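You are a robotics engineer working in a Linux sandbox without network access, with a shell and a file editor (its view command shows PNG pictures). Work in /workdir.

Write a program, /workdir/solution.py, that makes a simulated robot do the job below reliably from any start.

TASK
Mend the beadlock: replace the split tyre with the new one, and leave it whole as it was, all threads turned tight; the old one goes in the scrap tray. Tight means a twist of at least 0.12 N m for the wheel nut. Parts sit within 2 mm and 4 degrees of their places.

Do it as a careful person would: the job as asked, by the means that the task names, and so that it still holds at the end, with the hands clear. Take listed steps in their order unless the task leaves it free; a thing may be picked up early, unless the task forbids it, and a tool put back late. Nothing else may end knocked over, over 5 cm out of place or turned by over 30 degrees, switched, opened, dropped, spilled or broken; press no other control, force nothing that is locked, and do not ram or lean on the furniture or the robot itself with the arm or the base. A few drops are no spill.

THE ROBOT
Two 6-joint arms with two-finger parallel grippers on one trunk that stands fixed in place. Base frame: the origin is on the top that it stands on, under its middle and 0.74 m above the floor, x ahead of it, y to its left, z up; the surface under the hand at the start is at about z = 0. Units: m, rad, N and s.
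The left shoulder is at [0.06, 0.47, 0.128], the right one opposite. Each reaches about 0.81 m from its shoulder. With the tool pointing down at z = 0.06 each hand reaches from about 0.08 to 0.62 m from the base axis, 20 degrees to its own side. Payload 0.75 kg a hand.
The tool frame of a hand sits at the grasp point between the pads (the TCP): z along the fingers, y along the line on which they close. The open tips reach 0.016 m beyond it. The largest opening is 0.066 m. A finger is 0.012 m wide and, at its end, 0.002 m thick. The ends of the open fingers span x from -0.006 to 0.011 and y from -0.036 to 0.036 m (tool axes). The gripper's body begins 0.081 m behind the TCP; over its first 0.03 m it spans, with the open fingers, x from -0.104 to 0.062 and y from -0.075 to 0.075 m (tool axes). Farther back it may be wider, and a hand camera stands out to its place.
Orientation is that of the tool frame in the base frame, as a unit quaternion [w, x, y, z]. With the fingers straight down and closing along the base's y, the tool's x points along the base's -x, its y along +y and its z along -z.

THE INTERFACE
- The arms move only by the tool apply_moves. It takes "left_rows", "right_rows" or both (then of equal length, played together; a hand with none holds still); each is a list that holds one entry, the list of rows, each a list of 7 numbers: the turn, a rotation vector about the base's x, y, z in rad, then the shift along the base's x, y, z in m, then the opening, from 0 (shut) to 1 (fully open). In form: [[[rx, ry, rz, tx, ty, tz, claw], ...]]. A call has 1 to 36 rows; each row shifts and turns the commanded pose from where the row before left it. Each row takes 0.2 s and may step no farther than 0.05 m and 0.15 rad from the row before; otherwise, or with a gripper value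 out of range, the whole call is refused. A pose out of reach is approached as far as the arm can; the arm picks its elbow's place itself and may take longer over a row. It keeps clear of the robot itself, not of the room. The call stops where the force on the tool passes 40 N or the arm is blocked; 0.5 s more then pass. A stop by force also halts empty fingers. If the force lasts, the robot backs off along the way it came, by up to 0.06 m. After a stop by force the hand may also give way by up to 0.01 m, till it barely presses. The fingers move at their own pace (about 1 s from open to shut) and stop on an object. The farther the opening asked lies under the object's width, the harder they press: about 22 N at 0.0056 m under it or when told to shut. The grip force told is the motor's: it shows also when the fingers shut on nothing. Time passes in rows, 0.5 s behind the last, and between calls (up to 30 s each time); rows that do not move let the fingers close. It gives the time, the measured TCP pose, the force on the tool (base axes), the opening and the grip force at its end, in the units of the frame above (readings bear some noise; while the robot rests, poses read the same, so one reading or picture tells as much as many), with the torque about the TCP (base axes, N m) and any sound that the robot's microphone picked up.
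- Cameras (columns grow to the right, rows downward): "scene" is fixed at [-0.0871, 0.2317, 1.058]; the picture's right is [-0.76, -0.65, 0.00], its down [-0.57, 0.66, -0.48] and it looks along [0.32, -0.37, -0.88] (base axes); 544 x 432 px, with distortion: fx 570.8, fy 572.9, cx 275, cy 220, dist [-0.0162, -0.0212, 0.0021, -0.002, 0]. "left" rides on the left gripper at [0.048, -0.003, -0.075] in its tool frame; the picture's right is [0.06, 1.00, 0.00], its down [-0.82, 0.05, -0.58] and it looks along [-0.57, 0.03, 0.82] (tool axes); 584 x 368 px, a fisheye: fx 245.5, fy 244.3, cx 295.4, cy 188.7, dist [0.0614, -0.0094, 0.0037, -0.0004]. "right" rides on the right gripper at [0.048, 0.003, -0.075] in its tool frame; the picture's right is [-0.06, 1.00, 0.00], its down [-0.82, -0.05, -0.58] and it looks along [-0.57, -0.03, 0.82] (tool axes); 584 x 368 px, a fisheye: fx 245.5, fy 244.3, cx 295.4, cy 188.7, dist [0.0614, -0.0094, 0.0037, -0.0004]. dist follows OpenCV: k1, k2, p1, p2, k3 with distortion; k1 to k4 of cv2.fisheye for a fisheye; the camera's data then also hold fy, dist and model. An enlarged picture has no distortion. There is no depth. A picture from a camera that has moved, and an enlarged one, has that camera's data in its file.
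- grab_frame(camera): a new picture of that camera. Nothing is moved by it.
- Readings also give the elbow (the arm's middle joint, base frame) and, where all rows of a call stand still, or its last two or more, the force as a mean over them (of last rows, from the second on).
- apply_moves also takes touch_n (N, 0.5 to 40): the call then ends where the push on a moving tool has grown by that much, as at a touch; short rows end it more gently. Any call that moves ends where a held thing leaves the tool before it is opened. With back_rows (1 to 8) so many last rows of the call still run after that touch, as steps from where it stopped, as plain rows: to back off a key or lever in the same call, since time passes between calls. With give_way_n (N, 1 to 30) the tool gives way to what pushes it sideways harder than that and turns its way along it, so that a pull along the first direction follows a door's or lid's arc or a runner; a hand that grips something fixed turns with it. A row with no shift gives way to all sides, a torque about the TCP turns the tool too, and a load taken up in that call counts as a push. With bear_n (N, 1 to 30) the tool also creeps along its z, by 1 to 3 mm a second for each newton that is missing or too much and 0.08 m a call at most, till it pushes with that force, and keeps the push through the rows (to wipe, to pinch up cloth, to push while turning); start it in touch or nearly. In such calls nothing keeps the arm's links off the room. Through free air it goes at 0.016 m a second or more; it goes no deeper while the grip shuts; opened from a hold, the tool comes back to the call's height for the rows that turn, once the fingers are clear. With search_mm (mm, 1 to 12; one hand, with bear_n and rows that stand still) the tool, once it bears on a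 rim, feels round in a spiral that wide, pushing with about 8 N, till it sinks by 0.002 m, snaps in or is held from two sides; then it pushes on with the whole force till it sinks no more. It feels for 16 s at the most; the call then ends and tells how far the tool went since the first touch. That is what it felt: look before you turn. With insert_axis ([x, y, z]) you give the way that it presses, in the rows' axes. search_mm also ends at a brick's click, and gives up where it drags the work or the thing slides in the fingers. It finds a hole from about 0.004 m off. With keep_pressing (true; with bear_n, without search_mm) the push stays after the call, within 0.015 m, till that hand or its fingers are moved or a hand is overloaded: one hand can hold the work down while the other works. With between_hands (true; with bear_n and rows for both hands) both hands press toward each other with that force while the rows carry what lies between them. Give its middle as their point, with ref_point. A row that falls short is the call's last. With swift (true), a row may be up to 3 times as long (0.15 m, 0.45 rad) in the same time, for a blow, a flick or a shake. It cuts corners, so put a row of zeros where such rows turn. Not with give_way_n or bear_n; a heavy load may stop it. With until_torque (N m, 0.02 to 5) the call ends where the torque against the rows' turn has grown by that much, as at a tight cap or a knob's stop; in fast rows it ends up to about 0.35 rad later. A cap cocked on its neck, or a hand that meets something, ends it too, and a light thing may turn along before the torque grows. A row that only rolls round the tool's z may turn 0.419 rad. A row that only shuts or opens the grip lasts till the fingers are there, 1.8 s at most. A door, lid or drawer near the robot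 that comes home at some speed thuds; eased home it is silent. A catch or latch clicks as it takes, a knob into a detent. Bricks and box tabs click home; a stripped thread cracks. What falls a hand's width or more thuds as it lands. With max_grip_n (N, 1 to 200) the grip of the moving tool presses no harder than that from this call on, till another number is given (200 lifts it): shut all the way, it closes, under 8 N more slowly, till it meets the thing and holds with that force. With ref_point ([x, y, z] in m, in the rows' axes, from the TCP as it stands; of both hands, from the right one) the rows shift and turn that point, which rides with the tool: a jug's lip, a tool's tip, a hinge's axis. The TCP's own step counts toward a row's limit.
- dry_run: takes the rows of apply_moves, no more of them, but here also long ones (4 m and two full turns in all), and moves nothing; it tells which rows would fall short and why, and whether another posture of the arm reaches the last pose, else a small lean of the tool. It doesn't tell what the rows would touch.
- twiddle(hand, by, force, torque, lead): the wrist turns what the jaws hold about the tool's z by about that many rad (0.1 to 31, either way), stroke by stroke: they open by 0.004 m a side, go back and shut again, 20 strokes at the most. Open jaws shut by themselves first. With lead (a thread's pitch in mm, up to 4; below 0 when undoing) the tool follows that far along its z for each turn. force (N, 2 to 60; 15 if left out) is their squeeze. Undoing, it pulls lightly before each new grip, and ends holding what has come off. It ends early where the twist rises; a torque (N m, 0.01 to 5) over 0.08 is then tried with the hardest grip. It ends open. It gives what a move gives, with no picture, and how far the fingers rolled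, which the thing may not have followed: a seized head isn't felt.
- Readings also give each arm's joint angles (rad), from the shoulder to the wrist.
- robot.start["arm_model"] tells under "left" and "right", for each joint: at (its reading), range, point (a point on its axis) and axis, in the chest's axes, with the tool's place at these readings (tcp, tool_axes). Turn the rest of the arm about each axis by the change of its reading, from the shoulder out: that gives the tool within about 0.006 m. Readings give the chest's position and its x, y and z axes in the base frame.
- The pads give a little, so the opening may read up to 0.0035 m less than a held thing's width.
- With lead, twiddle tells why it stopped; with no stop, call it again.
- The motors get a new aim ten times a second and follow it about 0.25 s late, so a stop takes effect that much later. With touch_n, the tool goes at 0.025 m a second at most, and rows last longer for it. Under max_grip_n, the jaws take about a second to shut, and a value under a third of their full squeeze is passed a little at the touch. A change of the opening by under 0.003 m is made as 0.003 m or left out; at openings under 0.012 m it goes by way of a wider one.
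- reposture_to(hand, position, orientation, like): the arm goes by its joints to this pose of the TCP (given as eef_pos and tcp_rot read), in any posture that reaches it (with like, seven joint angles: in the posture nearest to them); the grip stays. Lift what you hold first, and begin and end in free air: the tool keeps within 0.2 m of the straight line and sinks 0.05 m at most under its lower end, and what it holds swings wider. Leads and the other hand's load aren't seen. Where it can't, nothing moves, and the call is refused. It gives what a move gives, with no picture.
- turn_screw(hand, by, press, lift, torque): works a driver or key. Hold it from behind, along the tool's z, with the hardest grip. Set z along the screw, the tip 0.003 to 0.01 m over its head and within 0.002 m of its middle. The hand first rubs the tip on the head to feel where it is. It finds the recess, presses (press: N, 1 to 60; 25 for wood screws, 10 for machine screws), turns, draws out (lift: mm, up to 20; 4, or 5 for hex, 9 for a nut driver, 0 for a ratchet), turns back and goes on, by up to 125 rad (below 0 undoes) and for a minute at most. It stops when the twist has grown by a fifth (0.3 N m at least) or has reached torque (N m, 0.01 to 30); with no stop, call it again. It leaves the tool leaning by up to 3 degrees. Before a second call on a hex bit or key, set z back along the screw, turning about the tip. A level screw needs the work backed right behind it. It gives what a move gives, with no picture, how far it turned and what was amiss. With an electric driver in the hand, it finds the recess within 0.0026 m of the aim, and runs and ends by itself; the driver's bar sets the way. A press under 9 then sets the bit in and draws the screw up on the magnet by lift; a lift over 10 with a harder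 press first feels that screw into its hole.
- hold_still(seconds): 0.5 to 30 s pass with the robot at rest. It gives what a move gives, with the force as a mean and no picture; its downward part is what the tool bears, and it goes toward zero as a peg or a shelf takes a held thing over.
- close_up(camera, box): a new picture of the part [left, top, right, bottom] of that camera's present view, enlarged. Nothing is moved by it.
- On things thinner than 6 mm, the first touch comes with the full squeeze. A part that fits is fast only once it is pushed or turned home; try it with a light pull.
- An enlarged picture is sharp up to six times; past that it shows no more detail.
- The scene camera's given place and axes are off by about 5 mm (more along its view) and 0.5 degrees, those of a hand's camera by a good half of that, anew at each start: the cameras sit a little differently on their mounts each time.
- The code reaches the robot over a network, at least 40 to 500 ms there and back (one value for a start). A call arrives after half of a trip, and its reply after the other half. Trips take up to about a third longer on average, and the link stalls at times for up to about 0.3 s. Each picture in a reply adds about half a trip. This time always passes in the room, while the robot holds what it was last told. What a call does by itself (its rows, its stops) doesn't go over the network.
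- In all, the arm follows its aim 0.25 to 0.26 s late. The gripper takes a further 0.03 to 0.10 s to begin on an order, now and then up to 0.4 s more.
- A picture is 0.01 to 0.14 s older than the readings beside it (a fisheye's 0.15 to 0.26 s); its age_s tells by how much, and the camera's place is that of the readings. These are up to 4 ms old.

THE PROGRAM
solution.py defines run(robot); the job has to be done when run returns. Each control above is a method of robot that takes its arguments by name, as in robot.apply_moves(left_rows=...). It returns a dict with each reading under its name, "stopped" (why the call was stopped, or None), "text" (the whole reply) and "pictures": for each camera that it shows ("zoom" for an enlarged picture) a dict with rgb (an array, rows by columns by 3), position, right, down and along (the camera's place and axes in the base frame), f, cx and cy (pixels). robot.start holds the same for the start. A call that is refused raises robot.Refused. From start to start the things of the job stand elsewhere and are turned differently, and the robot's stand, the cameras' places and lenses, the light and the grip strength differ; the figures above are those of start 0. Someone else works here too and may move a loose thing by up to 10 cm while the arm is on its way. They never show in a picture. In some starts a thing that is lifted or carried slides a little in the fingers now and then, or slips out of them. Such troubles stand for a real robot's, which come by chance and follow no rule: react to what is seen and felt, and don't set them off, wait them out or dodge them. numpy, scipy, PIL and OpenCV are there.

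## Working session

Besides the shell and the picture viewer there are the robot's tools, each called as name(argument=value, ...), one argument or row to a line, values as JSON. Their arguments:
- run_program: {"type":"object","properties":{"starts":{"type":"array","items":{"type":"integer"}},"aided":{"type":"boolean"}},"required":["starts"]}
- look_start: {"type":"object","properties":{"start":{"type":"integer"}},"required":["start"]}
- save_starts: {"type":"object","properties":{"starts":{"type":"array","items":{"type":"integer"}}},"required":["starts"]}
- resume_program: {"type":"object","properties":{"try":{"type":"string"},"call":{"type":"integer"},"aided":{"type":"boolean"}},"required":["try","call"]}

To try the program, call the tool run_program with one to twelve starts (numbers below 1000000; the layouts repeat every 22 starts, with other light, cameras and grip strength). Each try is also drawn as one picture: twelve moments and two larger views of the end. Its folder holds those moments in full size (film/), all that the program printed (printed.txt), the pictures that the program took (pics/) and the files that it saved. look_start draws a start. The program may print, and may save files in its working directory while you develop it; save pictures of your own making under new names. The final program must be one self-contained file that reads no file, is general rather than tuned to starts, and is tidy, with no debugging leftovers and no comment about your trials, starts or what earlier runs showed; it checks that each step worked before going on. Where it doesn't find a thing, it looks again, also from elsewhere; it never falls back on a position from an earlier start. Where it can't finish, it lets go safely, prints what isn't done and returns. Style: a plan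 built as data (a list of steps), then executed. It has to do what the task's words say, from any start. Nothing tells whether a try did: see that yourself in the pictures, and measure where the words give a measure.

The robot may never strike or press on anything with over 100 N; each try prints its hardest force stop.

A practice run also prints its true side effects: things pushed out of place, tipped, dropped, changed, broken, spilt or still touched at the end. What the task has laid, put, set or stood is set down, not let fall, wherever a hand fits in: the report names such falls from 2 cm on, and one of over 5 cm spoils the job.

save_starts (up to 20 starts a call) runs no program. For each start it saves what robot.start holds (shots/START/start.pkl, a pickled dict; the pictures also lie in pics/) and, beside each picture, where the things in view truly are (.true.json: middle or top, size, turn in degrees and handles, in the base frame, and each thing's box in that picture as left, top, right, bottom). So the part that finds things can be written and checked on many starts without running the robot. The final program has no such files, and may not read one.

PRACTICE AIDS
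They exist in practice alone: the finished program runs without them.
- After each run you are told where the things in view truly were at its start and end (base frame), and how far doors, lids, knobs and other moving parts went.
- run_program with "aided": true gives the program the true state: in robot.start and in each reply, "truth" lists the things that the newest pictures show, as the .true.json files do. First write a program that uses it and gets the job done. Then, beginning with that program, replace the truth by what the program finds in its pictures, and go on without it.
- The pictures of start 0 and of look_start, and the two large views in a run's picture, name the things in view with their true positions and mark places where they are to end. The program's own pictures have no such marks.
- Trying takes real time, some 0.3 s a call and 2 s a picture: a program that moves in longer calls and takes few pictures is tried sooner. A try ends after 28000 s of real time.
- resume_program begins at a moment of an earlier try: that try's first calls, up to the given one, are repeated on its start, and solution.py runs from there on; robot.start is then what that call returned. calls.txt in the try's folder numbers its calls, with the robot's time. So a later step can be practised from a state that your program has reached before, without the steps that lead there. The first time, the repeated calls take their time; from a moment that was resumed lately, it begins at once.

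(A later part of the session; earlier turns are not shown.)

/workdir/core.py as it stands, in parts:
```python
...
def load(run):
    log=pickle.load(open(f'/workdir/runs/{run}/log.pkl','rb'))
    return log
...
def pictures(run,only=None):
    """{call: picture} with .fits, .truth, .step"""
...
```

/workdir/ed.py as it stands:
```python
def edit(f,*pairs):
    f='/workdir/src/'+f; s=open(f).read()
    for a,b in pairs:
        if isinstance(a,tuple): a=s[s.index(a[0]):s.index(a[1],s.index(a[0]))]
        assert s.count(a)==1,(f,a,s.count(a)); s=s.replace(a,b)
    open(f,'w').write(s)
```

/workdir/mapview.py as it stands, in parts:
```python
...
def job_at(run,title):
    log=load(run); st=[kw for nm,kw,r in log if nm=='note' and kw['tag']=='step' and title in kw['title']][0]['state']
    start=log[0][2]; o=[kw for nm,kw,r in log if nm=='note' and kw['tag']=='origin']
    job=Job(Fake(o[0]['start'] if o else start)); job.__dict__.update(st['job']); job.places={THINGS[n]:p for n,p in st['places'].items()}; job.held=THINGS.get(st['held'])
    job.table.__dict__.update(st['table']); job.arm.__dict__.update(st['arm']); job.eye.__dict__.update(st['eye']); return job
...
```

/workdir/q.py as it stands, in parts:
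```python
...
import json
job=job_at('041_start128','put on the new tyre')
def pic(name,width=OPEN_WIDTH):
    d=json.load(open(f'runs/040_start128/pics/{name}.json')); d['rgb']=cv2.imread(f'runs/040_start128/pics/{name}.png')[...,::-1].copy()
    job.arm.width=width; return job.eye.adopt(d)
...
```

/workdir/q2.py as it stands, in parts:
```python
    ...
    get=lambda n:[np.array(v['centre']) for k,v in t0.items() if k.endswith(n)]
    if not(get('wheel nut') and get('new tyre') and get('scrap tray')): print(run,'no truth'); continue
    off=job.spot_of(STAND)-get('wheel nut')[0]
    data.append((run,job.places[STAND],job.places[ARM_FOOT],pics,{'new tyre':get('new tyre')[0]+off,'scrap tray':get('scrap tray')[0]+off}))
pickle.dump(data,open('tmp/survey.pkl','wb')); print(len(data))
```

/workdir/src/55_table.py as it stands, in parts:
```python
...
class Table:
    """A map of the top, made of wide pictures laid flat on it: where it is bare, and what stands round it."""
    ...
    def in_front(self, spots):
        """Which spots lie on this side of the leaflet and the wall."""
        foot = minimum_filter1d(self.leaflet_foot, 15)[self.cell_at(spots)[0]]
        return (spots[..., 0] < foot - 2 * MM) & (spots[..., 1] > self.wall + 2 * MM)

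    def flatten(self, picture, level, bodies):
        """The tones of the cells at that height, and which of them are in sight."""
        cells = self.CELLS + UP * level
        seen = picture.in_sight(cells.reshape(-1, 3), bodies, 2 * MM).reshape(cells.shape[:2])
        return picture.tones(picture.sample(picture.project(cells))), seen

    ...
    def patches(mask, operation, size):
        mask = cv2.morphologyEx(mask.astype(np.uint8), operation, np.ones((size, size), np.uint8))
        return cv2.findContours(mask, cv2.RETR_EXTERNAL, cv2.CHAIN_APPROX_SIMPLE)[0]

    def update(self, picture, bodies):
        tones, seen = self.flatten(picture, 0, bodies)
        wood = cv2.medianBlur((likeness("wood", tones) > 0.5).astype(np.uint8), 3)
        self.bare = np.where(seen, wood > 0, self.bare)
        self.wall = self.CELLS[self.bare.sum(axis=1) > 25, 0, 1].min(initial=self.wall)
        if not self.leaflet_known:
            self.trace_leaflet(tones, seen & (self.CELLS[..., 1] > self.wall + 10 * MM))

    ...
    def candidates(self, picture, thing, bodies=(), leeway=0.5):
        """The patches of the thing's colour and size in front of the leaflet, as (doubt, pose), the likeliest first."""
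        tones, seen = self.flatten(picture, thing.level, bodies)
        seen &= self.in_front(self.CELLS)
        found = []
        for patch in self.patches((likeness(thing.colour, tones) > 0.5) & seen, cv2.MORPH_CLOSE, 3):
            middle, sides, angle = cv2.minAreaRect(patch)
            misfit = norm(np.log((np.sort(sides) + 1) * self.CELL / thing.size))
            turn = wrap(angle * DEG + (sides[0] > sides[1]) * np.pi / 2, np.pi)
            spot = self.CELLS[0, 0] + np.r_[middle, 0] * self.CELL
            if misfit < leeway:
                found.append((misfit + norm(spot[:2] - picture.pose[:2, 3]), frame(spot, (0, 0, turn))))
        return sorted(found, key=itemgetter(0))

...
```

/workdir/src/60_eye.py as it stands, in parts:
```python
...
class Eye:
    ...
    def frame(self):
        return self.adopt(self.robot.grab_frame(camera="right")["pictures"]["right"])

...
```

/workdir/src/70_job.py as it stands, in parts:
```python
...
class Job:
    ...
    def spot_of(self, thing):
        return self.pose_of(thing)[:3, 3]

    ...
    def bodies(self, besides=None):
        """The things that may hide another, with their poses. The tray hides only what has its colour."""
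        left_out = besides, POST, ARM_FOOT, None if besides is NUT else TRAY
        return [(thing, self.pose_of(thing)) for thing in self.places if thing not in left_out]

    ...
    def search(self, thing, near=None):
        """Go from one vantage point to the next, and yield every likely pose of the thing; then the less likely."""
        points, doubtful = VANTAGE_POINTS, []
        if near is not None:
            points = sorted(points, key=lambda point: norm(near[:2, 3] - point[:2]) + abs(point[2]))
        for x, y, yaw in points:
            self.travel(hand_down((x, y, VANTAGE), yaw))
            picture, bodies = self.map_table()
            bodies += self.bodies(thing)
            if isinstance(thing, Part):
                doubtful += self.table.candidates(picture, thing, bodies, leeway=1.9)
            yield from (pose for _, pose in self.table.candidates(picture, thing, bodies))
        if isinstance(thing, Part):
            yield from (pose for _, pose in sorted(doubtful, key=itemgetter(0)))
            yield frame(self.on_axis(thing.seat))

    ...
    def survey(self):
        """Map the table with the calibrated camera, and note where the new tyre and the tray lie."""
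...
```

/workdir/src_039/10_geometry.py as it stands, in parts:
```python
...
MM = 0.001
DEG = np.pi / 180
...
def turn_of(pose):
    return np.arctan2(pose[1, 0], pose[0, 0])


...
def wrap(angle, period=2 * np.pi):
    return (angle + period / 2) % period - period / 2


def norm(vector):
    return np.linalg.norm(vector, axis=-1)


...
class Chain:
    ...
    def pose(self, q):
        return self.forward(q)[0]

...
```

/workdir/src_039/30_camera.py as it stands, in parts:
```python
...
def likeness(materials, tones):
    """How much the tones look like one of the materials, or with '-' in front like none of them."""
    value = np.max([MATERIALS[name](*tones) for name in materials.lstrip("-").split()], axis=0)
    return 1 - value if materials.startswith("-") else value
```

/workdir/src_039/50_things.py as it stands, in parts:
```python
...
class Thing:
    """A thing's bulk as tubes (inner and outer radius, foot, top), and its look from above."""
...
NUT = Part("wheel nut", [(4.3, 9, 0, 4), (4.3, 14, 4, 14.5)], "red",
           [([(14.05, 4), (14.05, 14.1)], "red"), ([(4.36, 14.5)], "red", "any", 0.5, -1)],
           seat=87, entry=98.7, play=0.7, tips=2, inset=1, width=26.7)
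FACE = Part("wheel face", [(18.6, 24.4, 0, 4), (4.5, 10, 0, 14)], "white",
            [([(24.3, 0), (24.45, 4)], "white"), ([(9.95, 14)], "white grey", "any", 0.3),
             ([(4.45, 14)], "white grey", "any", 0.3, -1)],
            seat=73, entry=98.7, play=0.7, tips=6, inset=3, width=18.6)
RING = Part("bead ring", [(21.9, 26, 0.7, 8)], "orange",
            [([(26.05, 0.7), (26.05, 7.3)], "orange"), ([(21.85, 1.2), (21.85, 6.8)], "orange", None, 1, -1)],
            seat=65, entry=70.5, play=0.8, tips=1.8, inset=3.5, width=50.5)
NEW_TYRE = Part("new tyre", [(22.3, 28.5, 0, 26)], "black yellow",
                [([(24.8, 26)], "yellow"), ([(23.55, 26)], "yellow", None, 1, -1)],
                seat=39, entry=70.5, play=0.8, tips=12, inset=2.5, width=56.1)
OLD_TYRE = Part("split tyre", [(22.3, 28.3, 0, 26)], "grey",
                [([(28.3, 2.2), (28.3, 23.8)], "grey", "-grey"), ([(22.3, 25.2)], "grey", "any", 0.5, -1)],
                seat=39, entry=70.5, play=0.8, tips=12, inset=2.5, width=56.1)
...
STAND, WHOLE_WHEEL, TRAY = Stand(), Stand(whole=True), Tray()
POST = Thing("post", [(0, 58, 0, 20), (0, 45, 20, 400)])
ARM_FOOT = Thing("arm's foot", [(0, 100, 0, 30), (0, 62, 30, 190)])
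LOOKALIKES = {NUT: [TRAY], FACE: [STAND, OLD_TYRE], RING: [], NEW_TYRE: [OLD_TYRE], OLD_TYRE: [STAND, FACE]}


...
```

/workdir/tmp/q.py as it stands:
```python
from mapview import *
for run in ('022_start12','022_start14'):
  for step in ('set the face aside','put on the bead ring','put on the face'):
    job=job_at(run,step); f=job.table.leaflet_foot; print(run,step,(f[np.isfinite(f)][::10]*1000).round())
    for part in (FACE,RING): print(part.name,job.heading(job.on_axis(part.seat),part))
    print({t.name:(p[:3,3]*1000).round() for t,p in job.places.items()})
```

```bash
cd /workdir && cat > q3.py <<'EOF'
from mapview import *
data=pickle.load(open('tmp/survey.pkl','rb'))
import q
data.append(('040_128',q.job.places[STAND],q.job.places[ARM_FOOT],[q.pic(n+'_right') for n in('028','031','033','036')],{'new tyre':np.array([.0835,-.319,0]),'scrap tray':np.array([.153,-.068,0])}))
def cands(table,picture,thing,bodies,close,leeway=0.5):
    tones,seen=table.flatten(picture,thing.level,bodies); seen&=table.in_front(table.CELLS); found=[]
    for patch in table.patches((likeness(thing.colour,tones)>0.5)&seen,cv2.MORPH_CLOSE,close):
        middle,sides,angle=cv2.minAreaRect(patch); misfit=norm(np.log((np.sort(sides)+1)*table.CELL/thing.size))
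        spot=table.CELLS[0,0]+np.r_[middle,0]*table.CELL
        if misfit<leeway: found.append((misfit+norm(spot[:2]-picture.pose[:2,3]),spot))
    return found
variants=[(None,3),(112,3),(112,5),(116,5),(116,3)]
res={v:[] for v in variants}
for run,stand,foot,pics,true in data:
    table=Table(); out={(v,t):[] for v in variants for t in (NEW_TYRE,TRAY)}
    for p in pics:
        b=[(WHOLE_WHEEL,stand)]; table.update(p,b)
        for v in variants:
            for t in (NEW_TYRE,TRAY):
                bb=b+([(Thing('f',[(0,v[0],0,22),(0,62,22,190)]),foot),(POST,frame())] if v[0] and t is NEW_TYRE else [])
                out[v,t]+=[(d,norm((s-true[t.name])[:2])/MM) for d,s in cands(table,p,t,bb,v[1])]
    line=run.ljust(14)
    for v in variants:
        c=sorted(out[v,NEW_TYRE]); e=sorted(out[v,TRAY])
        line+=' | %4.1f %d/%d  %4.1f'%(c[0][1] if c else -1,sum(x<12 for _,x in c),len(c),e[0][1] if e else -1)
    print(line)
EOF
python3 q3.py
```

```text
027_start0     |  1.9 3/3   2.5 |  1.9 3/3   2.5 |  0.7 3/3   2.5 |  0.7 3/3   2.5 |  1.9 3/3   2.5
027_start13    |  1.4 3/3   2.8 |  1.4 3/3   2.8 |  1.4 3/3   2.8 |  1.4 3/3   2.8 |  1.4 3/3   2.8
027_start2     |  3.9 3/3   4.9 |  3.9 3/3   4.9 |  3.9 3/3   4.9 |  3.9 3/3   4.9 |  3.9 3/3   4.9
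027_start21    |  3.0 3/3   3.9 |  3.0 3/3   3.9 |  3.0 3/3   3.9 |  3.0 3/3   3.9 |  3.0 3/3   3.9
027_start3     |  2.2 3/4   3.5 |  2.2 3/4   3.5 |  2.2 3/4   3.5 |  2.2 3/4   3.5 |  2.2 3/4   3.5
027_start5     |  5.1 3/3   3.3 |  5.1 3/3   3.3 |  5.1 3/3   3.3 |  5.1 3/3   3.3 |  5.1 3/3   3.3
031_start22    |  1.7 3/3   3.8 |  1.7 3/3   3.8 |  1.7 3/3   3.8 |  1.7 3/3   3.8 |  1.7 3/3   3.8
031_start24    |  5.0 3/3   4.1 |  5.0 3/3   4.1 |  5.0 3/3   4.1 |  5.0 3/3   4.1 |  5.0 3/3   4.1
031_start25    |  3.3 3/3   3.6 |  3.3 3/3   3.6 |  2.5 3/3   3.6 |  2.5 3/3   3.6 |  3.3 3/3   3.6
031_start31    |  4.5 4/4   4.9 |  4.5 4/4   4.9 |  3.2 4/4   4.9 |  3.2 4/4   4.9 |  4.5 4/4   4.9
031_start37    |  2.8 3/3   1.3 |  2.8 3/3   1.3 |  2.8 3/3   1.3 |  2.8 3/3   1.3 |  2.8 3/3   1.3
031_start39    |  5.0 4/5   3.0 |  5.0 4/5   3.0 |  5.0 4/5   3.0 |  5.0 4/5   3.0 |  5.0 4/5   3.0
031_start40    | 310.1 0/1   9.7 |  5.7 1/3   9.7 |  9.7 1/3   9.7 |  3.7 2/3   9.7 |  3.7 2/3   9.7
031_start42    |  1.1 2/2   1.1 |  1.1 3/3   1.1 |  2.4 3/3   1.1 |  2.4 3/3   1.1 |  1.1 3/3   1.1
033_start36    |  1.2 3/4   3.6 |  1.2 3/4   3.6 |  1.2 3/4   3.6 |  1.2 3/4   3.6 |  1.2 3/4   3.6
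033_start42    |  2.9 2/2   4.0 |  2.9 3/3   4.0 |  2.9 3/3   4.0 |  2.9 3/3   4.0 |  2.9 3/3   4.0
033_start50    |  0.9 1/1   2.7 |  6.7 3/3   2.7 |  6.7 3/3   2.7 |  6.7 3/3   2.7 |  6.7 3/3   2.7
033_start62    |  4.4 2/2   6.4 |  4.4 2/3   6.4 |  4.4 2/3   6.4 |  4.4 3/3   6.4 |  4.4 3/3   6.4
039_start101   |  1.3 3/3   3.6 |  1.3 3/3   3.6 |  1.3 3/3   3.6 |  1.3 3/3   3.6 |  1.3 3/3   3.6
039_start102   |  2.3 3/4   5.1 |  2.3 3/4   5.1 |  2.3 3/4   5.1 |  2.3 3/4   5.1 |  2.3 3/4   5.1
039_start103   |  4.4 2/2   2.8 |  4.4 2/2   2.8 |  4.4 3/3   2.8 |  4.4 3/3   2.8 |  4.4 2/2   2.8
039_start104   |  4.0 3/3   3.2 |  4.0 3/3   3.2 |  4.0 3/3   3.2 |  4.0 3/3   3.2 |  4.0 3/3   3.2
039_start105   |  5.8 4/5   3.5 |  5.8 4/5   3.5 |  5.4 4/5   3.5 |  5.4 4/5   3.5 |  5.8 4/5   3.5
039_start106   |  3.9 2/2   9.8 |  3.9 2/3   9.8 |  3.9 1/3   9.8 |  3.9 2/3   9.8 |  3.9 2/3   9.8
039_start107   |  1.6 3/3   1.8 |  1.6 3/3   1.8 |  1.6 3/3   1.8 |  1.6 3/3   1.8 |  1.6 3/3   1.8
039_start108   |  1.6 2/2   3.5 |  1.6 3/3   3.5 |  2.9 3/3   3.5 |  2.9 3/3   3.5 |  1.6 3/3   3.5
039_start109   |  4.4 3/3   6.4 |  4.4 3/3   6.4 |  4.4 3/3   6.4 |  4.4 3/3   6.4 |  4.4 3/3   6.4
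039_start110   |  0.8 3/3   2.2 |  0.8 3/3   2.2 |  0.8 3/3   2.2 |  0.8 3/3   2.2 |  0.8 3/3   2.2
039_start111   |  5.0 3/3   1.2 |  5.0 3/3   1.2 |  5.0 3/3   1.2 |  5.0 3/3   1.2 |  5.0 3/3   1.2
039_start112   |  4.5 3/3   3.4 |  4.5 3/3   3.4 |  4.5 3/3   3.4 |  4.5 3/3   3.4 |  4.5 3/3   3.4
041_start128   |  8.5 1/1   8.6 |  5.6 2/3   8.6 |  9.1 1/3   8.6 |  3.6 2/3   8.6 |  3.6 2/3   8.6
040_128        | 23.3 1/2   1.4 |  7.0 2/4   1.4 |  7.0 1/3   1.4 |  2.5 2/3   1.4 |  2.5 2/4   1.4
```

```bash
cd /workdir && python3 - <<'EOF'
from ed import edit
edit('50_things.py',
('''[(0, 100, 0, 30), (0, 62, 30, 190)])''','''[(0, 116, 0, 30), (0, 62, 30, 190)])'''),
('''LOOKALIKES = {NUT: [TRAY], FACE: [STAND, OLD_TYRE], RING: [], NEW_TYRE: [OLD_TYRE], OLD_TYRE: [STAND, FACE]}''',
'''LOOKALIKES = {NUT: [TRAY], FACE: [STAND, OLD_TYRE], RING: [],
              NEW_TYRE: [OLD_TYRE, POST, ARM_FOOT], OLD_TYRE: [STAND, FACE, POST, ARM_FOOT]}'''))
edit('55_table.py',('& seen, cv2.MORPH_CLOSE, 3)','& seen, cv2.MORPH_CLOSE, 5)'))
edit('70_job.py',
('''        """The things that may hide another, with their poses. The tray hides only what has its colour."""
        left_out = besides, POST, ARM_FOOT, None if besides is NUT else TRAY
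''','''        """The things that may hide another, with their poses; tray, post and foot only if they have its colour."""
        left_out = {besides, TRAY, POST, ARM_FOOT} - set(LOOKALIKES.get(besides, ()))
'''),
('''self.table.candidates(picture, thing, bodies)
        for thing in found:''','''self.table.candidates(picture, thing, bodies + self.bodies(thing))
        for thing in found:'''))
EOF
cat > q4.py <<'EOF'
# candidates for every thing in every wide picture of the logged runs: closing 3 against 5
from mapview import *
import os
runs=sorted(r for r in os.listdir('runs') if r[:3] in('039',) and os.path.exists(f'runs/{r}/log.pkl'))
for run in runs:
    pics=[p for p in pictures(run,lambda n,s:'find the stand' in s).values() if p.kind=='grab_frame']
    job=job_at(run,'find the new tyre'); t=Table(); line=run
    for p in pics[1:]:
        t.update(p,[]); c=t.candidates(p,STAND)
        line+=' | '+' '.join('%.0f/%.0f'%(norm((q[:2,3]-job.spot_of(STAND)[:2]))/MM,wrap(turn_of(q)-turn_of(job.places[STAND]),np.pi)/DEG) for d,q in c)
    print(line)
EOF
python3 q4.py; python3 q.py | tail -8; ./build.sh
```

```text
039_start101 | 35/1 | 22/1
039_start102 | 24/-4 | 13/-4
039_start103 | 15/1 | 12/2
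039_start104 | 5/-0 | 4/-0
039_start105 | 27/-1 | 19/-1 410/-21
039_start106 | 25/1 | 20/2
039_start107 | 10/-3 | 11/-2
039_start108 | 13/-0 | 11/-0
039_start109 | 19/0 | 17/0
039_start110 | 33/7 | 14/4
039_start111 | 16/-0 | 14/-0
039_start112 | 31/-1 | 16/-4
[ 0.0864 -0.3535  0.0102]
[ 0.0841 -0.3566  0.0112]
[ 0.0837 -0.3577  0.0116]
0 0.41892724248074836 [ 0.0875 -0.3774  0.0186] 85.6716129240252
[ 0.0842 -0.3195  0.0087]
[ 0.0839 -0.3198  0.0082]
[ 0.084  -0.3198  0.0081]
1 0.696241178497914 [ 0.0843 -0.3198  0.011 ] 27.988126367408874
built
```

run_program(
  starts=[150,172,152,138,148,132,133,134,145,146,147,149],
  aided=true,
)

```text
start 150: the program ran to its end; ended at 1135 s after 526 calls; force stops 0; side effects: none; picture: runs/042_start150/film.png
truly, at the start (base frame, m): new tyre middle [0.081, -0.323, 0.013], turned -30.0 degrees; bead ring middle [0.197, -0.25, 0.069], turned -90.0 degrees; spoked wheel face middle [0.197, -0.25, 0.08], turned -90.0 degrees; wheel nut middle [0.197, -0.25, 0.094], turned -90.0 degrees; split tyre middle [0.197, -0.25, 0.052], turned -90.0 degrees; scrap tray top [0.154, -0.073, 0.004], turned -90.0 degrees; wheel leaflet middle [0.417, -0.313, 0.133], turned -102.0 degrees; wiring chart middle [0.456, 0.38, 0.133], turned -90.0 degrees; white plug middle [0.189, 0.329, 0.005], turned -90.0 degrees; blue plug middle [0.189, 0.271, 0.006], turned -90.0 degrees; blue plug middle [0.189, 0.219, 0.006], turned -90.0 degrees; scrap tray middle [0.154, -0.073, 0.015], turned -90.0 degrees; blue lead middle [0.092, 0.245, 0.003]
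truly, at the end (base frame, m): new tyre middle [0.198, -0.25, 0.052], turned -106.0 degrees; bead ring middle [0.197, -0.249, 0.069], turned -59.0 degrees; spoked wheel face middle [0.198, -0.25, 0.08], turned -90.0 degrees; wheel nut middle [0.197, -0.25, 0.094], turned -159.0 degrees; split tyre middle [0.153, -0.071, 0.017], turned -85.0 degrees; scrap tray top [0.154, -0.073, 0.004], turned -90.0 degrees; wiring chart middle [0.456, 0.38, 0.133], turned -90.0 degrees; scrap tray middle [0.154, -0.073, 0.015], turned -90.0 degrees; wheel leaflet middle [0.417, -0.313, 0.133], turned -102.0 degrees; white plug middle [0.189, 0.329, 0.005], turned -90.0 degrees; blue plug middle [0.189, 0.271, 0.006], turned -90.0 degrees; blue plug middle [0.189, 0.219, 0.006], turned -90.0 degrees; red plug middle [0.189, 0.109, 0.006], turned -90.0 degrees; blue lead middle [0.092, 0.245, 0.003]
   !! call 245 stopped: stopped in row 12 (right hand): the held thing left the tool; the commanded pose is now the measured one
put on the bead ring: stopped in row 12 (right hand): the held thing left the tool; the commanded pose is now the measured one
The beadlock is mended.
cpu 32 s

start 172: the program ran to its end; ended at 810 s after 449 calls; force stops 0; side effects: none; picture: runs/042_start172/film.png
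truly, at the start (base frame, m): new tyre middle [0.081, -0.323, 0.013], turned -30.0 degrees; bead ring middle [0.197, -0.25, 0.069], turned -90.0 degrees; spoked wheel face middle [0.197, -0.25, 0.08], turned -90.0 degrees; wheel nut middle [0.197, -0.25, 0.094], turned -90.0 degrees; split tyre middle [0.197, -0.25, 0.052], turned -90.0 degrees; scrap tray top [0.154, -0.073, 0.004], turned -90.0 degrees; wheel leaflet middle [0.417, -0.313, 0.133], turned -102.0 degrees; wiring chart middle [0.456, 0.38, 0.133], turned -90.0 degrees; white plug middle [0.189, 0.329, 0.005], turned -90.0 degrees; blue plug middle [0.189, 0.271, 0.006], turned -90.0 degrees; scrap tray middle [0.154, -0.073, 0.015], turned -90.0 degrees; blue plug middle [0.189, 0.219, 0.006], turned -90.0 degrees; blue lead middle [0.092, 0.245, 0.003]
truly, at the end (base frame, m): new tyre middle [0.197, -0.249, 0.052], turned -111.0 degrees; bead ring middle [0.198, -0.25, 0.069], turned 162.0 degrees; spoked wheel face middle [0.197, -0.249, 0.08], turned -91.0 degrees; wheel nut middle [0.197, -0.25, 0.094], turned 144.0 degrees; split tyre middle [0.155, -0.071, 0.017], turned -90.0 degrees; scrap tray top [0.154, -0.073, 0.004], turned -90.0 degrees; wiring chart middle [0.456, 0.38, 0.133], turned -90.0 degrees; scrap tray middle [0.154, -0.073, 0.015], turned -90.0 degrees; white plug middle [0.189, 0.329, 0.005], turned -90.0 degrees; wheel leaflet middle [0.417, -0.313, 0.133], turned -102.0 degrees; blue plug middle [0.189, 0.271, 0.006], turned -90.0 degrees; blue plug middle [0.189, 0.219, 0.006], turned -90.0 degrees; red plug middle [0.189, 0.109, 0.006], turned -90.0 degrees; blue lead middle [0.092, 0.245, 0.003]
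The beadlock is mended.
cpu 21 s

start 152: the program ran to its end; ended at 831 s after 462 calls; force stops 0; side effects: none; picture: runs/042_start152/film.png
truly, at the start (base frame, m): new tyre middle [0.151, -0.351, 0.013], turned -137.0 degrees; bead ring middle [0.197, -0.25, 0.069], turned -90.0 degrees; spoked wheel face middle [0.197, -0.25, 0.08], turned -90.0 degrees; wheel nut middle [0.197, -0.25, 0.094], turned -90.0 degrees; split tyre middle [0.197, -0.25, 0.052], turned -90.0 degrees; scrap tray top [0.133, -0.11, 0.004], turned -65.0 degrees; wiring chart middle [0.456, 0.38, 0.133], turned -90.0 degrees; wheel leaflet middle [0.442, -0.254, 0.133], turned -101.0 degrees; white plug middle [0.189, 0.329, 0.005], turned -90.0 degrees; blue plug middle [0.189, 0.271, 0.006], turned -90.0 degrees; scrap tray middle [0.133, -0.11, 0.015], turned -65.0 degrees; blue plug middle [0.189, 0.219, 0.006], turned -90.0 degrees; blue lead middle [0.092, 0.245, 0.003]
truly, at the end (base frame, m): new tyre middle [0.198, -0.25, 0.052], turned -44.0 degrees; bead ring middle [0.197, -0.25, 0.069], turned -90.0 degrees; spoked wheel face middle [0.197, -0.25, 0.08], turned -90.0 degrees; wheel nut middle [0.197, -0.25, 0.094], turned -154.0 degrees; split tyre middle [0.134, -0.109, 0.017], turned -90.0 degrees; scrap tray top [0.133, -0.11, 0.004], turned -65.0 degrees; wiring chart middle [0.456, 0.38, 0.133], turned -90.0 degrees; scrap tray middle [0.133, -0.11, 0.015], turned -65.0 degrees; white plug middle [0.189, 0.329, 0.005], turned -90.0 degrees; wheel leaflet middle [0.442, -0.254, 0.133], turned -101.0 degrees; blue plug middle [0.189, 0.271, 0.006], turned -90.0 degrees; blue plug middle [0.189, 0.219, 0.006], turned -90.0 degrees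; red plug middle [0.189, 0.109, 0.006], turned -90.0 degrees; blue lead middle [0.092, 0.245, 0.003]; red lead middle [0.092, 0.135, 0.003]
The beadlock is mended.
cpu 24 s

start 138: the program ran to its end; ended at 851 s after 467 calls; force stops 0; side effects: none; picture: runs/042_start138/film.png
truly, at the start (base frame, m): new tyre middle [0.173, -0.377, 0.013], turned -80.0 degrees; bead ring middle [0.247, -0.25, 0.069], turned -90.0 degrees; spoked wheel face middle [0.247, -0.25, 0.08], turned -90.0 degrees; wheel nut middle [0.247, -0.25, 0.094], turned -90.0 degrees; split tyre middle [0.247, -0.25, 0.052], turned -90.0 degrees; scrap tray top [0.236, -0.077, 0.004], turned -116.0 degrees; wiring chart middle [0.506, 0.38, 0.133], turned -90.0 degrees; wheel leaflet middle [0.457, -0.357, 0.133], turned -82.0 degrees; white plug middle [0.239, 0.329, 0.005], turned -90.0 degrees; blue plug middle [0.239, 0.271, 0.006], turned -90.0 degrees; scrap tray middle [0.236, -0.077, 0.015], turned -116.0 degrees; blue plug middle [0.239, 0.219, 0.006], turned -90.0 degrees; blue lead middle [0.142, 0.245, 0.003]; red plug middle [0.239, 0.161, 0.006], turned -90.0 degrees
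truly, at the end (base frame, m): new tyre middle [0.248, -0.249, 0.052], turned -121.0 degrees; bead ring middle [0.247, -0.25, 0.069], turned -92.0 degrees; spoked wheel face middle [0.247, -0.25, 0.08], turned -90.0 degrees; wheel nut middle [0.247, -0.25, 0.094], turned -149.0 degrees; split tyre middle [0.235, -0.076, 0.017], turned -91.0 degrees; scrap tray top [0.236, -0.077, 0.004], turned -116.0 degrees; wiring chart middle [0.506, 0.38, 0.133], turned -90.0 degrees; white plug middle [0.239, 0.329, 0.005], turned -90.0 degrees; scrap tray middle [0.236, -0.077, 0.015], turned -116.0 degrees; blue plug middle [0.239, 0.271, 0.006], turned -90.0 degrees; blue plug middle [0.239, 0.219, 0.006], turned -90.0 degrees; wheel leaflet middle [0.457, -0.357, 0.133], turned -82.0 degrees; blue lead middle [0.142, 0.245, 0.003]; red plug middle [0.239, 0.161, 0.006], turned -90.0 degrees; red plug middle [0.239, 0.109, 0.006], turned -90.0 degrees; red lead middle [0.142, 0.135, 0.003]
The beadlock is mended.
cpu 21 s

start 148: the program ran to its end; ended at 883 s after 504 calls; force stops 0; side effects: none; picture: runs/042_start148/film.png
truly, at the start (base frame, m): new tyre middle [0.352, -0.323, 0.013], turned 139.0 degrees; bead ring middle [0.347, -0.2, 0.069], turned -90.0 degrees; spoked wheel face middle [0.347, -0.2, 0.08], turned -90.0 degrees; wheel nut middle [0.347, -0.2, 0.094], turned -90.0 degrees; split tyre middle [0.347, -0.2, 0.052], turned -90.0 degrees; scrap tray top [0.238, -0.107, 0.004], turned -91.0 degrees; white plug middle [0.339, 0.379, 0.005], turned -90.0 degrees; blue plug middle [0.339, 0.321, 0.006], turned -90.0 degrees; blue lead middle [0.242, 0.295, 0.003]; blue plug middle [0.339, 0.269, 0.006], turned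 -90.0 degrees; wiring chart middle [0.606, 0.43, 0.133], turned -90.0 degrees; red plug middle [0.339, 0.211, 0.006], turned -90.0 degrees; red lead middle [0.242, 0.185, 0.003]; red plug middle [0.339, 0.159, 0.006], turned -90.0 degrees
truly, at the end (base frame, m): new tyre middle [0.348, -0.199, 0.052], turned 139.0 degrees; bead ring middle [0.347, -0.2, 0.069], turned -91.0 degrees; spoked wheel face middle [0.347, -0.199, 0.08], turned -89.0 degrees; wheel nut middle [0.347, -0.2, 0.094], turned 104.0 degrees; split tyre middle [0.239, -0.105, 0.017], turned -90.0 degrees; scrap tray top [0.238, -0.107, 0.004], turned -91.0 degrees; scrap tray middle [0.238, -0.107, 0.015], turned -91.0 degrees; white plug middle [0.339, 0.379, 0.005], turned -90.0 degrees; blue plug middle [0.339, 0.321, 0.006], turned -90.0 degrees; blue lead middle [0.242, 0.295, 0.003]; blue plug middle [0.339, 0.269, 0.006], turned -90.0 degrees; wiring chart middle [0.606, 0.43, 0.133], turned -90.0 degrees; red plug middle [0.339, 0.211, 0.006], turned -90.0 degrees; red lead middle [0.242, 0.185, 0.003]; red plug middle [0.339, 0.159, 0.006], turned -90.0 degrees
   !! call 121 stopped: stopped in row 10 (right hand): the held thing left the tool; the commanded pose is now the measured one
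unscrew the wheel nut: stopped in row 10 (right hand): the held thing left the tool; the commanded pose is now the measured one
The beadlock is mended.
cpu 24 s

start 132: the program ran to its end; ended at 941 s after 460 calls; force stops 0; side effects: none; picture: runs/042_start132/film.png
truly, at the start (base frame, m): new tyre middle [0.179, -0.24, 0.013], turned -150.0 degrees; bead ring middle [0.347, -0.15, 0.069], turned -90.0 degrees; spoked wheel face middle [0.347, -0.15, 0.08], turned -90.0 degrees; wheel nut middle [0.347, -0.15, 0.094], turned -90.0 degrees; split tyre middle [0.347, -0.15, 0.052], turned -90.0 degrees; scrap tray top [0.226, -0.016, 0.004], turned -92.0 degrees; white plug middle [0.339, 0.429, 0.005], turned -90.0 degrees; wiring chart middle [0.606, 0.48, 0.133], turned -90.0 degrees; blue plug middle [0.339, 0.371, 0.006], turned -90.0 degrees; blue plug middle [0.339, 0.319, 0.006], turned -90.0 degrees; blue lead middle [0.242, 0.345, 0.003]; red plug middle [0.339, 0.261, 0.006], turned -90.0 degrees; red plug middle [0.339, 0.209, 0.006], turned -90.0 degrees; red lead middle [0.242, 0.235, 0.003]; wheel leaflet middle [0.602, -0.112, 0.133], turned -92.0 degrees
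truly, at the end (base frame, m): new tyre middle [0.347, -0.149, 0.052], turned -150.0 degrees; bead ring middle [0.347, -0.15, 0.069], turned -95.0 degrees; spoked wheel face middle [0.347, -0.15, 0.08], turned -90.0 degrees; wheel nut middle [0.347, -0.15, 0.094], turned -128.0 degrees; split tyre middle [0.227, -0.014, 0.017], turned -90.0 degrees; scrap tray top [0.226, -0.015, 0.004], turned -92.0 degrees; white plug middle [0.339, 0.429, 0.005], turned -90.0 degrees; wiring chart middle [0.606, 0.48, 0.133], turned -90.0 degrees; blue plug middle [0.339, 0.371, 0.006], turned -90.0 degrees; blue plug middle [0.339, 0.319, 0.006], turned -90.0 degrees; blue lead middle [0.242, 0.345, 0.003]; red plug middle [0.339, 0.261, 0.006], turned -90.0 degrees; scrap tray middle [0.226, -0.015, 0.015], turned -92.0 degrees; red plug middle [0.339, 0.209, 0.006], turned -90.0 degrees; red lead middle [0.242, 0.235, 0.003]
The beadlock is mended.
cpu 22 s

start 133: the program ran to its end; ended at 817 s after 439 calls; force stops 0; side effects: none; picture: runs/042_start133/film.png
truly, at the start (base frame, m): new tyre middle [0.403, -0.096, 0.013], turned 144.0 degrees; bead ring middle [0.297, -0.2, 0.069], turned -90.0 degrees; spoked wheel face middle [0.297, -0.2, 0.08], turned -90.0 degrees; wheel nut middle [0.297, -0.2, 0.094], turned -90.0 degrees; split tyre middle [0.297, -0.2, 0.052], turned -90.0 degrees; scrap tray top [0.219, -0.021, 0.004], turned -119.0 degrees; wiring chart middle [0.556, 0.43, 0.133], turned -90.0 degrees; white plug middle [0.289, 0.379, 0.005], turned -90.0 degrees; blue plug middle [0.289, 0.321, 0.006], turned -90.0 degrees; blue plug middle [0.289, 0.269, 0.006], turned -90.0 degrees; blue lead middle [0.192, 0.295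, 0.003]; red plug middle [0.289, 0.211, 0.006], turned -90.0 degrees; wheel leaflet middle [0.582, -0.205, 0.133], turned -90.0 degrees; red plug middle [0.289, 0.159, 0.006], turned -90.0 degrees; red lead middle [0.192, 0.185, 0.003]
truly, at the end (base frame, m): new tyre middle [0.297, -0.2, 0.052], turned 144.0 degrees; bead ring middle [0.297, -0.2, 0.069], turned -92.0 degrees; spoked wheel face middle [0.297, -0.2, 0.08], turned -89.0 degrees; wheel nut middle [0.297, -0.2, 0.094], turned 171.0 degrees; split tyre middle [0.219, -0.021, 0.017], turned -119.0 degrees; scrap tray top [0.219, -0.021, 0.004], turned -119.0 degrees; wiring chart middle [0.556, 0.43, 0.133], turned -90.0 degrees; white plug middle [0.289, 0.379, 0.005], turned -90.0 degrees; blue plug middle [0.289, 0.321, 0.006], turned -90.0 degrees; blue plug middle [0.289, 0.269, 0.006], turned -90.0 degrees; scrap tray middle [0.219, -0.021, 0.015], turned -119.0 degrees; blue lead middle [0.192, 0.295, 0.003]; red plug middle [0.289, 0.211, 0.006], turned -90.0 degrees; red plug middle [0.289, 0.159, 0.006], turned -90.0 degrees; red lead middle [0.192, 0.185, 0.003]
The beadlock is mended.
cpu 21 s

start 134: the program ran to its end; ended at 829 s after 461 calls; force stops 0; side effects: none; picture: runs/042_start134/film.png
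truly, at the start (base frame, m): new tyre middle [0.293, -0.037, 0.013], turned -173.0 degrees; bead ring middle [0.347, -0.15, 0.069], turned -90.0 degrees; spoked wheel face middle [0.347, -0.15, 0.08], turned -90.0 degrees; wheel nut middle [0.347, -0.15, 0.094], turned -90.0 degrees; split tyre middle [0.347, -0.15, 0.052], turned -90.0 degrees; scrap tray top [0.345, -0.325, 0.004], turned -121.0 degrees; white plug middle [0.339, 0.429, 0.005], turned -90.0 degrees; blue plug middle [0.339, 0.371, 0.006], turned -90.0 degrees; scrap tray middle [0.345, -0.325, 0.015], turned -121.0 degrees; blue lead middle [0.242, 0.345, 0.003]; blue plug middle [0.339, 0.319, 0.006], turned -90.0 degrees; red plug middle [0.339, 0.261, 0.006], turned -90.0 degrees; wiring chart middle [0.606, 0.48, 0.133], turned -90.0 degrees; wheel leaflet middle [0.59, -0.204, 0.133], turned -101.0 degrees; red lead middle [0.242, 0.235, 0.003]; red plug middle [0.339, 0.209, 0.006], turned -90.0 degrees
truly, at the end (base frame, m): new tyre middle [0.348, -0.15, 0.052], turned -173.0 degrees; bead ring middle [0.348, -0.149, 0.069], turned -91.0 degrees; spoked wheel face middle [0.347, -0.15, 0.08], turned -89.0 degrees; wheel nut middle [0.347, -0.15, 0.094], turned -144.0 degrees; split tyre middle [0.346, -0.325, 0.017], turned -91.0 degrees; scrap tray top [0.345, -0.325, 0.004], turned -121.0 degrees; white plug middle [0.339, 0.429, 0.005], turned -90.0 degrees; blue plug middle [0.339, 0.371, 0.006], turned -90.0 degrees; blue lead middle [0.242, 0.345, 0.003]; blue plug middle [0.339, 0.319, 0.006], turned -90.0 degrees; scrap tray middle [0.345, -0.325, 0.015], turned -121.0 degrees; red plug middle [0.339, 0.261, 0.006], turned -90.0 degrees; wiring chart middle [0.606, 0.48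, 0.133], turned -90.0 degrees; red lead middle [0.242, 0.235, 0.003]; red plug middle [0.339, 0.209, 0.006], turned -90.0 degrees
The beadlock is mended.
cpu 22 s

start 145: the program ran to its end; ended at 956 s after 483 calls; force stops 0; side effects: none; picture: runs/042_start145/film.png
truly, at the start (base frame, m): new tyre middle [0.333, -0.334, 0.013], turned -164.0 degrees; bead ring middle [0.347, -0.2, 0.069], turned -90.0 degrees; spoked wheel face middle [0.347, -0.2, 0.08], turned -90.0 degrees; wheel nut middle [0.347, -0.2, 0.094], turned -90.0 degrees; split tyre middle [0.347, -0.2, 0.052], turned -90.0 degrees; scrap tray top [0.339, -0.039, 0.004], turned -96.0 degrees; white plug middle [0.339, 0.379, 0.005], turned -90.0 degrees; blue plug middle [0.339, 0.321, 0.006], turned -90.0 degrees; blue lead middle [0.242, 0.295, 0.003]; blue plug middle [0.339, 0.269, 0.006], turned -90.0 degrees; wiring chart middle [0.606, 0.43, 0.133], turned -90.0 degrees; red plug middle [0.339, 0.211, 0.006], turned -90.0 degrees; wheel leaflet middle [0.576, -0.163, 0.133], turned -78.0 degrees; red lead middle [0.242, 0.185, 0.003]; red plug middle [0.339, 0.159, 0.006], turned -90.0 degrees
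truly, at the end (base frame, m): new tyre middle [0.347, -0.199, 0.052], turned -157.0 degrees; bead ring middle [0.348, -0.199, 0.069], turned -90.0 degrees; spoked wheel face middle [0.348, -0.2, 0.08], turned -88.0 degrees; wheel nut middle [0.347, -0.2, 0.094], turned -122.0 degrees; split tyre middle [0.341, -0.039, 0.017], turned -90.0 degrees; scrap tray top [0.339, -0.039, 0.004], turned -96.0 degrees; white plug middle [0.339, 0.379, 0.005], turned -90.0 degrees; blue plug middle [0.339, 0.321, 0.006], turned -90.0 degrees; blue lead middle [0.242, 0.295, 0.003]; blue plug middle [0.339, 0.269, 0.006], turned -90.0 degrees; wiring chart middle [0.606, 0.43, 0.133], turned -90.0 degrees; scrap tray middle [0.339, -0.039, 0.015], turned -96.0 degrees; red plug middle [0.339, 0.211, 0.006], turned -90.0 degrees; red lead middle [0.242, 0.185, 0.003]; red plug middle [0.339, 0.159, 0.006], turned -90.0 degrees
The beadlock is mended.
cpu 27 s

start 146: the program ran to its end; ended at 934 s after 447 calls; force stops 0; side effects: none; picture: runs/042_start146/film.png
truly, at the start (base frame, m): new tyre middle [0.112, -0.281, 0.013], turned 146.0 degrees; bead ring middle [0.197, -0.3, 0.069], turned -90.0 degrees; spoked wheel face middle [0.197, -0.3, 0.08], turned -90.0 degrees; wheel nut middle [0.197, -0.3, 0.094], turned -90.0 degrees; split tyre middle [0.197, -0.3, 0.052], turned -90.0 degrees; scrap tray top [0.176, -0.11, 0.004], turned -115.0 degrees; wiring chart middle [0.456, 0.33, 0.133], turned -90.0 degrees; wheel leaflet middle [0.411, -0.161, 0.133], turned -83.0 degrees; white plug middle [0.189, 0.279, 0.005], turned -90.0 degrees; blue plug middle [0.189, 0.221, 0.006], turned -90.0 degrees
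truly, at the end (base frame, m): new tyre middle [0.197, -0.3, 0.052], turned 145.0 degrees; bead ring middle [0.198, -0.3, 0.069], turned -91.0 degrees; spoked wheel face middle [0.197, -0.3, 0.08], turned -90.0 degrees; wheel nut middle [0.197, -0.3, 0.094], turned -161.0 degrees; split tyre middle [0.177, -0.112, 0.017], turned -90.0 degrees; scrap tray top [0.176, -0.11, 0.004], turned -115.0 degrees; wiring chart middle [0.456, 0.33, 0.133], turned -90.0 degrees; scrap tray middle [0.176, -0.11, 0.015], turned -115.0 degrees; wheel leaflet middle [0.411, -0.161, 0.133], turned -83.0 degrees; red plug middle [0.189, 0.059, 0.006], turned -90.0 degrees; red lead middle [0.092, 0.085, 0.003]; white plug middle [0.189, 0.279, 0.005], turned -90.0 degrees; red plug middle [0.189, 0.111, 0.006], turned -90.0 degrees; blue plug middle [0.189, 0.221, 0.006], turned -90.0 degrees
The beadlock is mended.
cpu 21 s

start 147: the program ran to its end; ended at 975 s after 443 calls; force stops 0; side effects: none; picture: runs/042_start147/film.png
truly, at the start (base frame, m): new tyre middle [0.209, -0.178, 0.013], turned -12.0 degrees; bead ring middle [0.347, -0.2, 0.069], turned -90.0 degrees; spoked wheel face middle [0.347, -0.2, 0.08], turned -90.0 degrees; wheel nut middle [0.347, -0.2, 0.094], turned -90.0 degrees; split tyre middle [0.347, -0.2, 0.052], turned -90.0 degrees; scrap tray top [0.319, -0.037, 0.004], turned -58.0 degrees; white plug middle [0.339, 0.379, 0.005], turned -90.0 degrees; blue plug middle [0.339, 0.321, 0.006], turned -90.0 degrees; blue lead middle [0.242, 0.295, 0.003]; blue plug middle [0.339, 0.269, 0.006], turned -90.0 degrees; wiring chart middle [0.606, 0.43, 0.133], turned -90.0 degrees; red plug middle [0.339, 0.211,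 0.006], turned -90.0 degrees; scrap tray middle [0.319, -0.037, 0.015], turned -58.0 degrees; red lead middle [0.242, 0.185, 0.003]; red plug middle [0.339, 0.159, 0.006], turned -90.0 degrees
truly, at the end (base frame, m): new tyre middle [0.348, -0.2, 0.052], turned -13.0 degrees; bead ring middle [0.348, -0.2, 0.069], turned -87.0 degrees; spoked wheel face middle [0.348, -0.2, 0.08], turned -90.0 degrees; wheel nut middle [0.347, -0.2, 0.094], turned 171.0 degrees; split tyre middle [0.32, -0.037, 0.017], turned -90.0 degrees; scrap tray top [0.319, -0.037, 0.004], turned -58.0 degrees; white plug middle [0.339, 0.379, 0.005], turned -90.0 degrees; blue plug middle [0.339, 0.321, 0.006], turned -90.0 degrees; blue lead middle [0.242, 0.295, 0.003]; blue plug middle [0.339, 0.269, 0.006], turned -90.0 degrees; scrap tray middle [0.319, -0.037, 0.015], turned -58.0 degrees; wiring chart middle [0.606, 0.43, 0.133], turned -90.0 degrees; red plug middle [0.339, 0.211, 0.006], turned -90.0 degrees; red lead middle [0.242, 0.185, 0.003]; red plug middle [0.339, 0.159, 0.006], turned -90.0 degrees
The beadlock is mended.
cpu 23 s

start 149: the program ran to its end; ended at 880 s after 446 calls; force stops 0; side effects: none; picture: runs/042_start149/film.png
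truly, at the start (base frame, m): new tyre middle [0.203, -0.33, 0.013], turned -8.0 degrees; bead ring middle [0.347, -0.3, 0.069], turned -90.0 degrees; spoked wheel face middle [0.347, -0.3, 0.08], turned -90.0 degrees; wheel nut middle [0.347, -0.3, 0.094], turned -90.0 degrees; split tyre middle [0.347, -0.3, 0.052], turned -90.0 degrees; scrap tray top [0.257, -0.125, 0.004], turned -125.0 degrees; white plug middle [0.339, 0.279, 0.005], turned -90.0 degrees; scrap tray middle [0.257, -0.125, 0.015], turned -125.0 degrees; blue plug middle [0.339, 0.221, 0.006], turned -90.0 degrees; wiring chart middle [0.606, 0.33, 0.133], turned -90.0 degrees; blue lead middle [0.242, 0.195, 0.003]; blue plug middle [0.339, 0.169, 0.006], turned -90.0 degrees; wheel leaflet middle [0.612, -0.168, 0.133], turned -93.0 degrees
truly, at the end (base frame, m): new tyre middle [0.347, -0.299, 0.052], turned -10.0 degrees; bead ring middle [0.347, -0.3, 0.069], turned -92.0 degrees; spoked wheel face middle [0.347, -0.3, 0.08], turned -90.0 degrees; wheel nut middle [0.347, -0.3, 0.094], turned 173.0 degrees; split tyre middle [0.257, -0.122, 0.017], turned -90.0 degrees; scrap tray top [0.257, -0.125, 0.004], turned -125.0 degrees; scrap tray middle [0.257, -0.125, 0.015], turned -125.0 degrees; white plug middle [0.339, 0.279, 0.005], turned -90.0 degrees; blue plug middle [0.339, 0.221, 0.006], turned -90.0 degrees; wiring chart middle [0.606, 0.33, 0.133], turned -90.0 degrees; red lead middle [0.242, 0.085, 0.003]; blue lead middle [0.242, 0.195, 0.003]; blue plug middle [0.339, 0.169, 0.006], turned -90.0 degrees; red plug middle [0.339, 0.059, 0.006], turned -90.0 degrees
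The beadlock is mended.
cpu 23 s
```

```bash
cd /workdir && sed -n '/== put on the bead/,/== put on the face/p' runs/042_start150/out.txt | cut -c1-175; sed -n '/== unscrew/,/== set the face/p' runs/042_start148/out.txt | grep -v "turn " | tail -22 | cut -c1-175
```

```text
== put on the bead ring call 232 t 526
  236 bead ring n139 0.98 at [148.8 70.3 -1.6] d[0.1 0. 0.2] tilt 0.4 hand [-0.4 3.5 71.7] w66.0 | true [151. 67. 0.] y-87.0 t0
  240 bead ring n135 0.95 at [149.1 70.5 -1.3] d[0.3 0.2 0.2] tilt 0.4 hand [3. 0.2 18.] w66.0 | true [151. 67. 0.] y-87.0 t0
  243 bead ring n126 0.98 at [148.5 67.6 45.1] d[0.1 0.1 0.1] tilt 1.0 hand [3.5 0.1 18.1] w50.7 | true [151. 64. 46.] y-87.0 t1
   !! call 245 stopped: stopped in row 12 (right hand): the held thing left the tool; the commanded pose is now the measured one
put on the bead ring: stopped in row 12 (right hand): the held thing left the tool; the commanded pose is now the measured one
  251 bead ring n 0 0.00 at [183. -140.3 0.] d[0. 0. 0.] tilt 0.0 hand [2.7 -3.1 71.1] w66.0 | true [152. -100. 21.] y-141.0 t46
  276 bead ring n 40 0.31 at [152.6 -92.8 20.7] d[0.7 2.5 0.8] tilt 1.3 hand [2.8 1. 53.9] w66.0 | true [152. -100. 21.] y-141.0 t46
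  320 bead ring n139 0.98 at [250.6 -137.9 -0.5] d[0.6 2.1 -0.5] tilt 0.3 hand [1.9 3.2 75.] w65.8 | true [250. -144. 0.] y-71.0 t0
  325 bead ring n137 0.96 at [251.2 -138. -0.3] d[0.6 -0.2 0.2] tilt 0.3 hand [2.7 0.2 17.6] w65.8 | true [250. -144. 0.] y-71.0 t0
  328 bead ring n125 0.98 at [248.5 -141.1 59.] d[-0.4 0.2 0.1] tilt 0.3 hand [3.1 0.1 17.7] w50.7 | true [248. -147. 59.] y-71.0 t0
  331 bead ring n123 0.96 at [197.8 -247.1 112.9] d[0. -0. -0.] tilt 0.2 hand [3.1 0.1 17.7] w50.7 | fix 0.88 rel [-1.1 -2.5 112.9] | true [196. -252. 112.] y-57.0 t0
  336 bead ring n 88 0.72 at [198.7 -244.8 73.7] d[-0.1 -0. 0.2] tilt 0.6 hand [3.2 0.1 17.5] w50.7 | fix 0.91 rel [-0.1 -0.2 73.7] | true [197. -250. 73.] y-56.0 t1
  338 bead ring n 57 0.86 at [198.5 -244.1 65.5] d[0.1 -0. -0.6] tilt 2.5 hand [3.1 0. 18.2] w50.7 | fix 0.91 rel [-0.3 0.5 65.5] | true [197. -249. 66.] y-56.0 t0
  345 bead ring n100 1.00 at [198.8 -244.1 65.7] d[-0. 0.5 0.7] tilt 0.5 hand [-2.6 2.8 76.8] w65.6 | fix 0.88 rel [-0. 0.5 65.7] | true [197. -249. 65.] y-56.0 t0
== put on the face call 345 t 749
  82 wheel nut n 69 0.97 at [345. -197.1 92.4] d[-0. -0.1 1.] tilt 0.6 hand [-0.2 0.7 19.1] w43.8 | fix 0.95 rel [0. 0.1 92.4] | true [347. -200. 92.] y-53.0 t0
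  91 wheel nut n 71 1.00 at [345.1 -197.1 93.4] d[0. -0. 1.] tilt 0.5 hand [-0.9 0.8 19.9] w44.5 | fix 0.93 rel [0. 0.1 93.4] | true [347. -200. 93.] y-114.0 t0
  98 wheel nut n 54 0.95 at [345.6 -197.1 94.9] d[0.6 -0. 1.5] tilt 0.6 hand [0.3 0.1 17.] w26.6 | fix 0.90 rel [0.6 0. 94.9] | true [347. -200. 94.] y-179.0 t0
  100 wheel nut n 53 0.93 at [345.7 -197.2 95.] d[0.1 -0.1 0.] tilt 0.7 hand [0.5 0.1 17.3] w26.6 | fix 0.91 rel [0.7 -0. 95.] | true [347. -200. 94.] y-179.0 t0
  103 wheel nut n 70 0.98 at [345. -197.2 94.4] d[-0.7 -0. -0.5] tilt 0.8 hand [-0.2 0.7 19.6] w44.5 | fix 0.92 rel [0. -0. 94.4] | true [347. -200. 94.] y-179.0 t0
  110 wheel nut n 41 0.80 at [345.2 -197.8 99.1] d[0.2 -0.6 4.7] tilt 0.9 hand [-1.8 0.2 18.9] w26.6 | fix 0.90 rel [0.2 -0.6 99.1] | true [347. -200. 99.] y116.0 t3
  112 wheel nut n 42 0.82 at [345.6 -195.8 101.4] d[0.4 2. 2.3] tilt 1.1 hand [-1.8 0.3 18.8] w26.6 | fix 0.90 rel [0.6 1.4 101.4] | true [347. -198. 101.] y116.0 t3
  115 wheel nut n 69 0.97 at [345.1 -197.1 94.8] d[-0.5 -1.3 -6.6] tilt 1.1 hand [-1. -0.7 24.9] w44.5 | fix 0.93 rel [0.1 0.1 94.8] | true [347. -200. 95.] y110.0 t0
   !! call 121 stopped: stopped in row 10 (right hand): the held thing left the tool; the commanded pose is now the measured one
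unscrew the wheel nut: stopped in row 10 (right hand): the held thing left the tool; the commanded pose is now the measured one
  127 wheel nut n 71 1.00 at [344.6 -197.2 95.] d[-0.5 -0.1 0.2] tilt 0.2 hand [-0.9 0.3 47.8] w44.2 | fix 0.90 rel [-0.4 0. 95.] | true [347. -200. 95.] y57.0 t0
  131 wheel nut n 67 0.93 at [344.9 -197.2 94.5] d[0.3 0. -0.4] tilt 0.1 hand [-2.1 -0.1 52.3] w44.2 | fix 0.92 rel [-0.1 0. 94.5] | true [347. -200. 95.] y57.0 t0
  133 wheel nut n 70 0.98 at [345. -197.1 94.5] d[0.1 0. -0.1] tilt 0.2 hand [0.2 -0.3 18.8] w44.2 | fix 0.93 rel [0. 0.1 94.5] | true [347. -200. 95.] y57.0 t0
  140 wheel nut n 42 0.81 at [345. -197.1 95.2] d[-0.1 -0. 0.7] tilt 0.3 hand [-1.4 0. 19.5] w26.6 | fix 0.87 rel [-0. 0. 95.2] | true [347. -200. 95.] y-6.0 t2
  142 wheel nut n 40 0.79 at [345.3 -195.7 102.9] d[0.3 1.4 7.7] tilt 0.6 hand [-1.6 0.1 19.6] w26.6 | fix 0.85 rel [0.3 1.5 102.9] | true [347. -198. 103.] y-6.0 t4
  144 wheel nut n 50 0.91 at [345.1 -194.5 127.] d[0.6 0. 0.5] tilt 4.8 hand [-1. 0.1 19.2] w26.6 | fix 0.84 rel [0.1 2.7 127.] | true [347. -197. 126.] y-6.0 t5
== set the nut aside call 144 t 318
  145 wheel nut n 51 0.92 at [345.1 -194.4 127.] d[-0. 0.1 -0.] tilt 5.0 hand [-1. 0. 19.2] w26.6 | fix 0.83 rel [0.1 2.7 127.] | true [347. -197. 126.] y-6.0 t5
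  149 wheel nut n 55 0.95 at [180.7 -241.6 53.6] d[0. 0. 0.] tilt 1.1 hand [-1. 0. 19.1] w26.6 | true [183. -243. 53.] y163.0 t1
  157 wheel nut n 67 0.94 at [181.8 -238.8 0.9] d[1.8 1.2 0.9] tilt 0.5 hand [-2.8 4. 71.8] w44.5 | true [183. -239. 1.] y163.0 t0
  157 nut's bore n 24 1.00 at [181.8 -238.8 1.1] d[-0. 0. -1.9] tilt 0.5 hand [-2.8 4.1 71.6] w44.5
== set the face aside call 157 t 340
```

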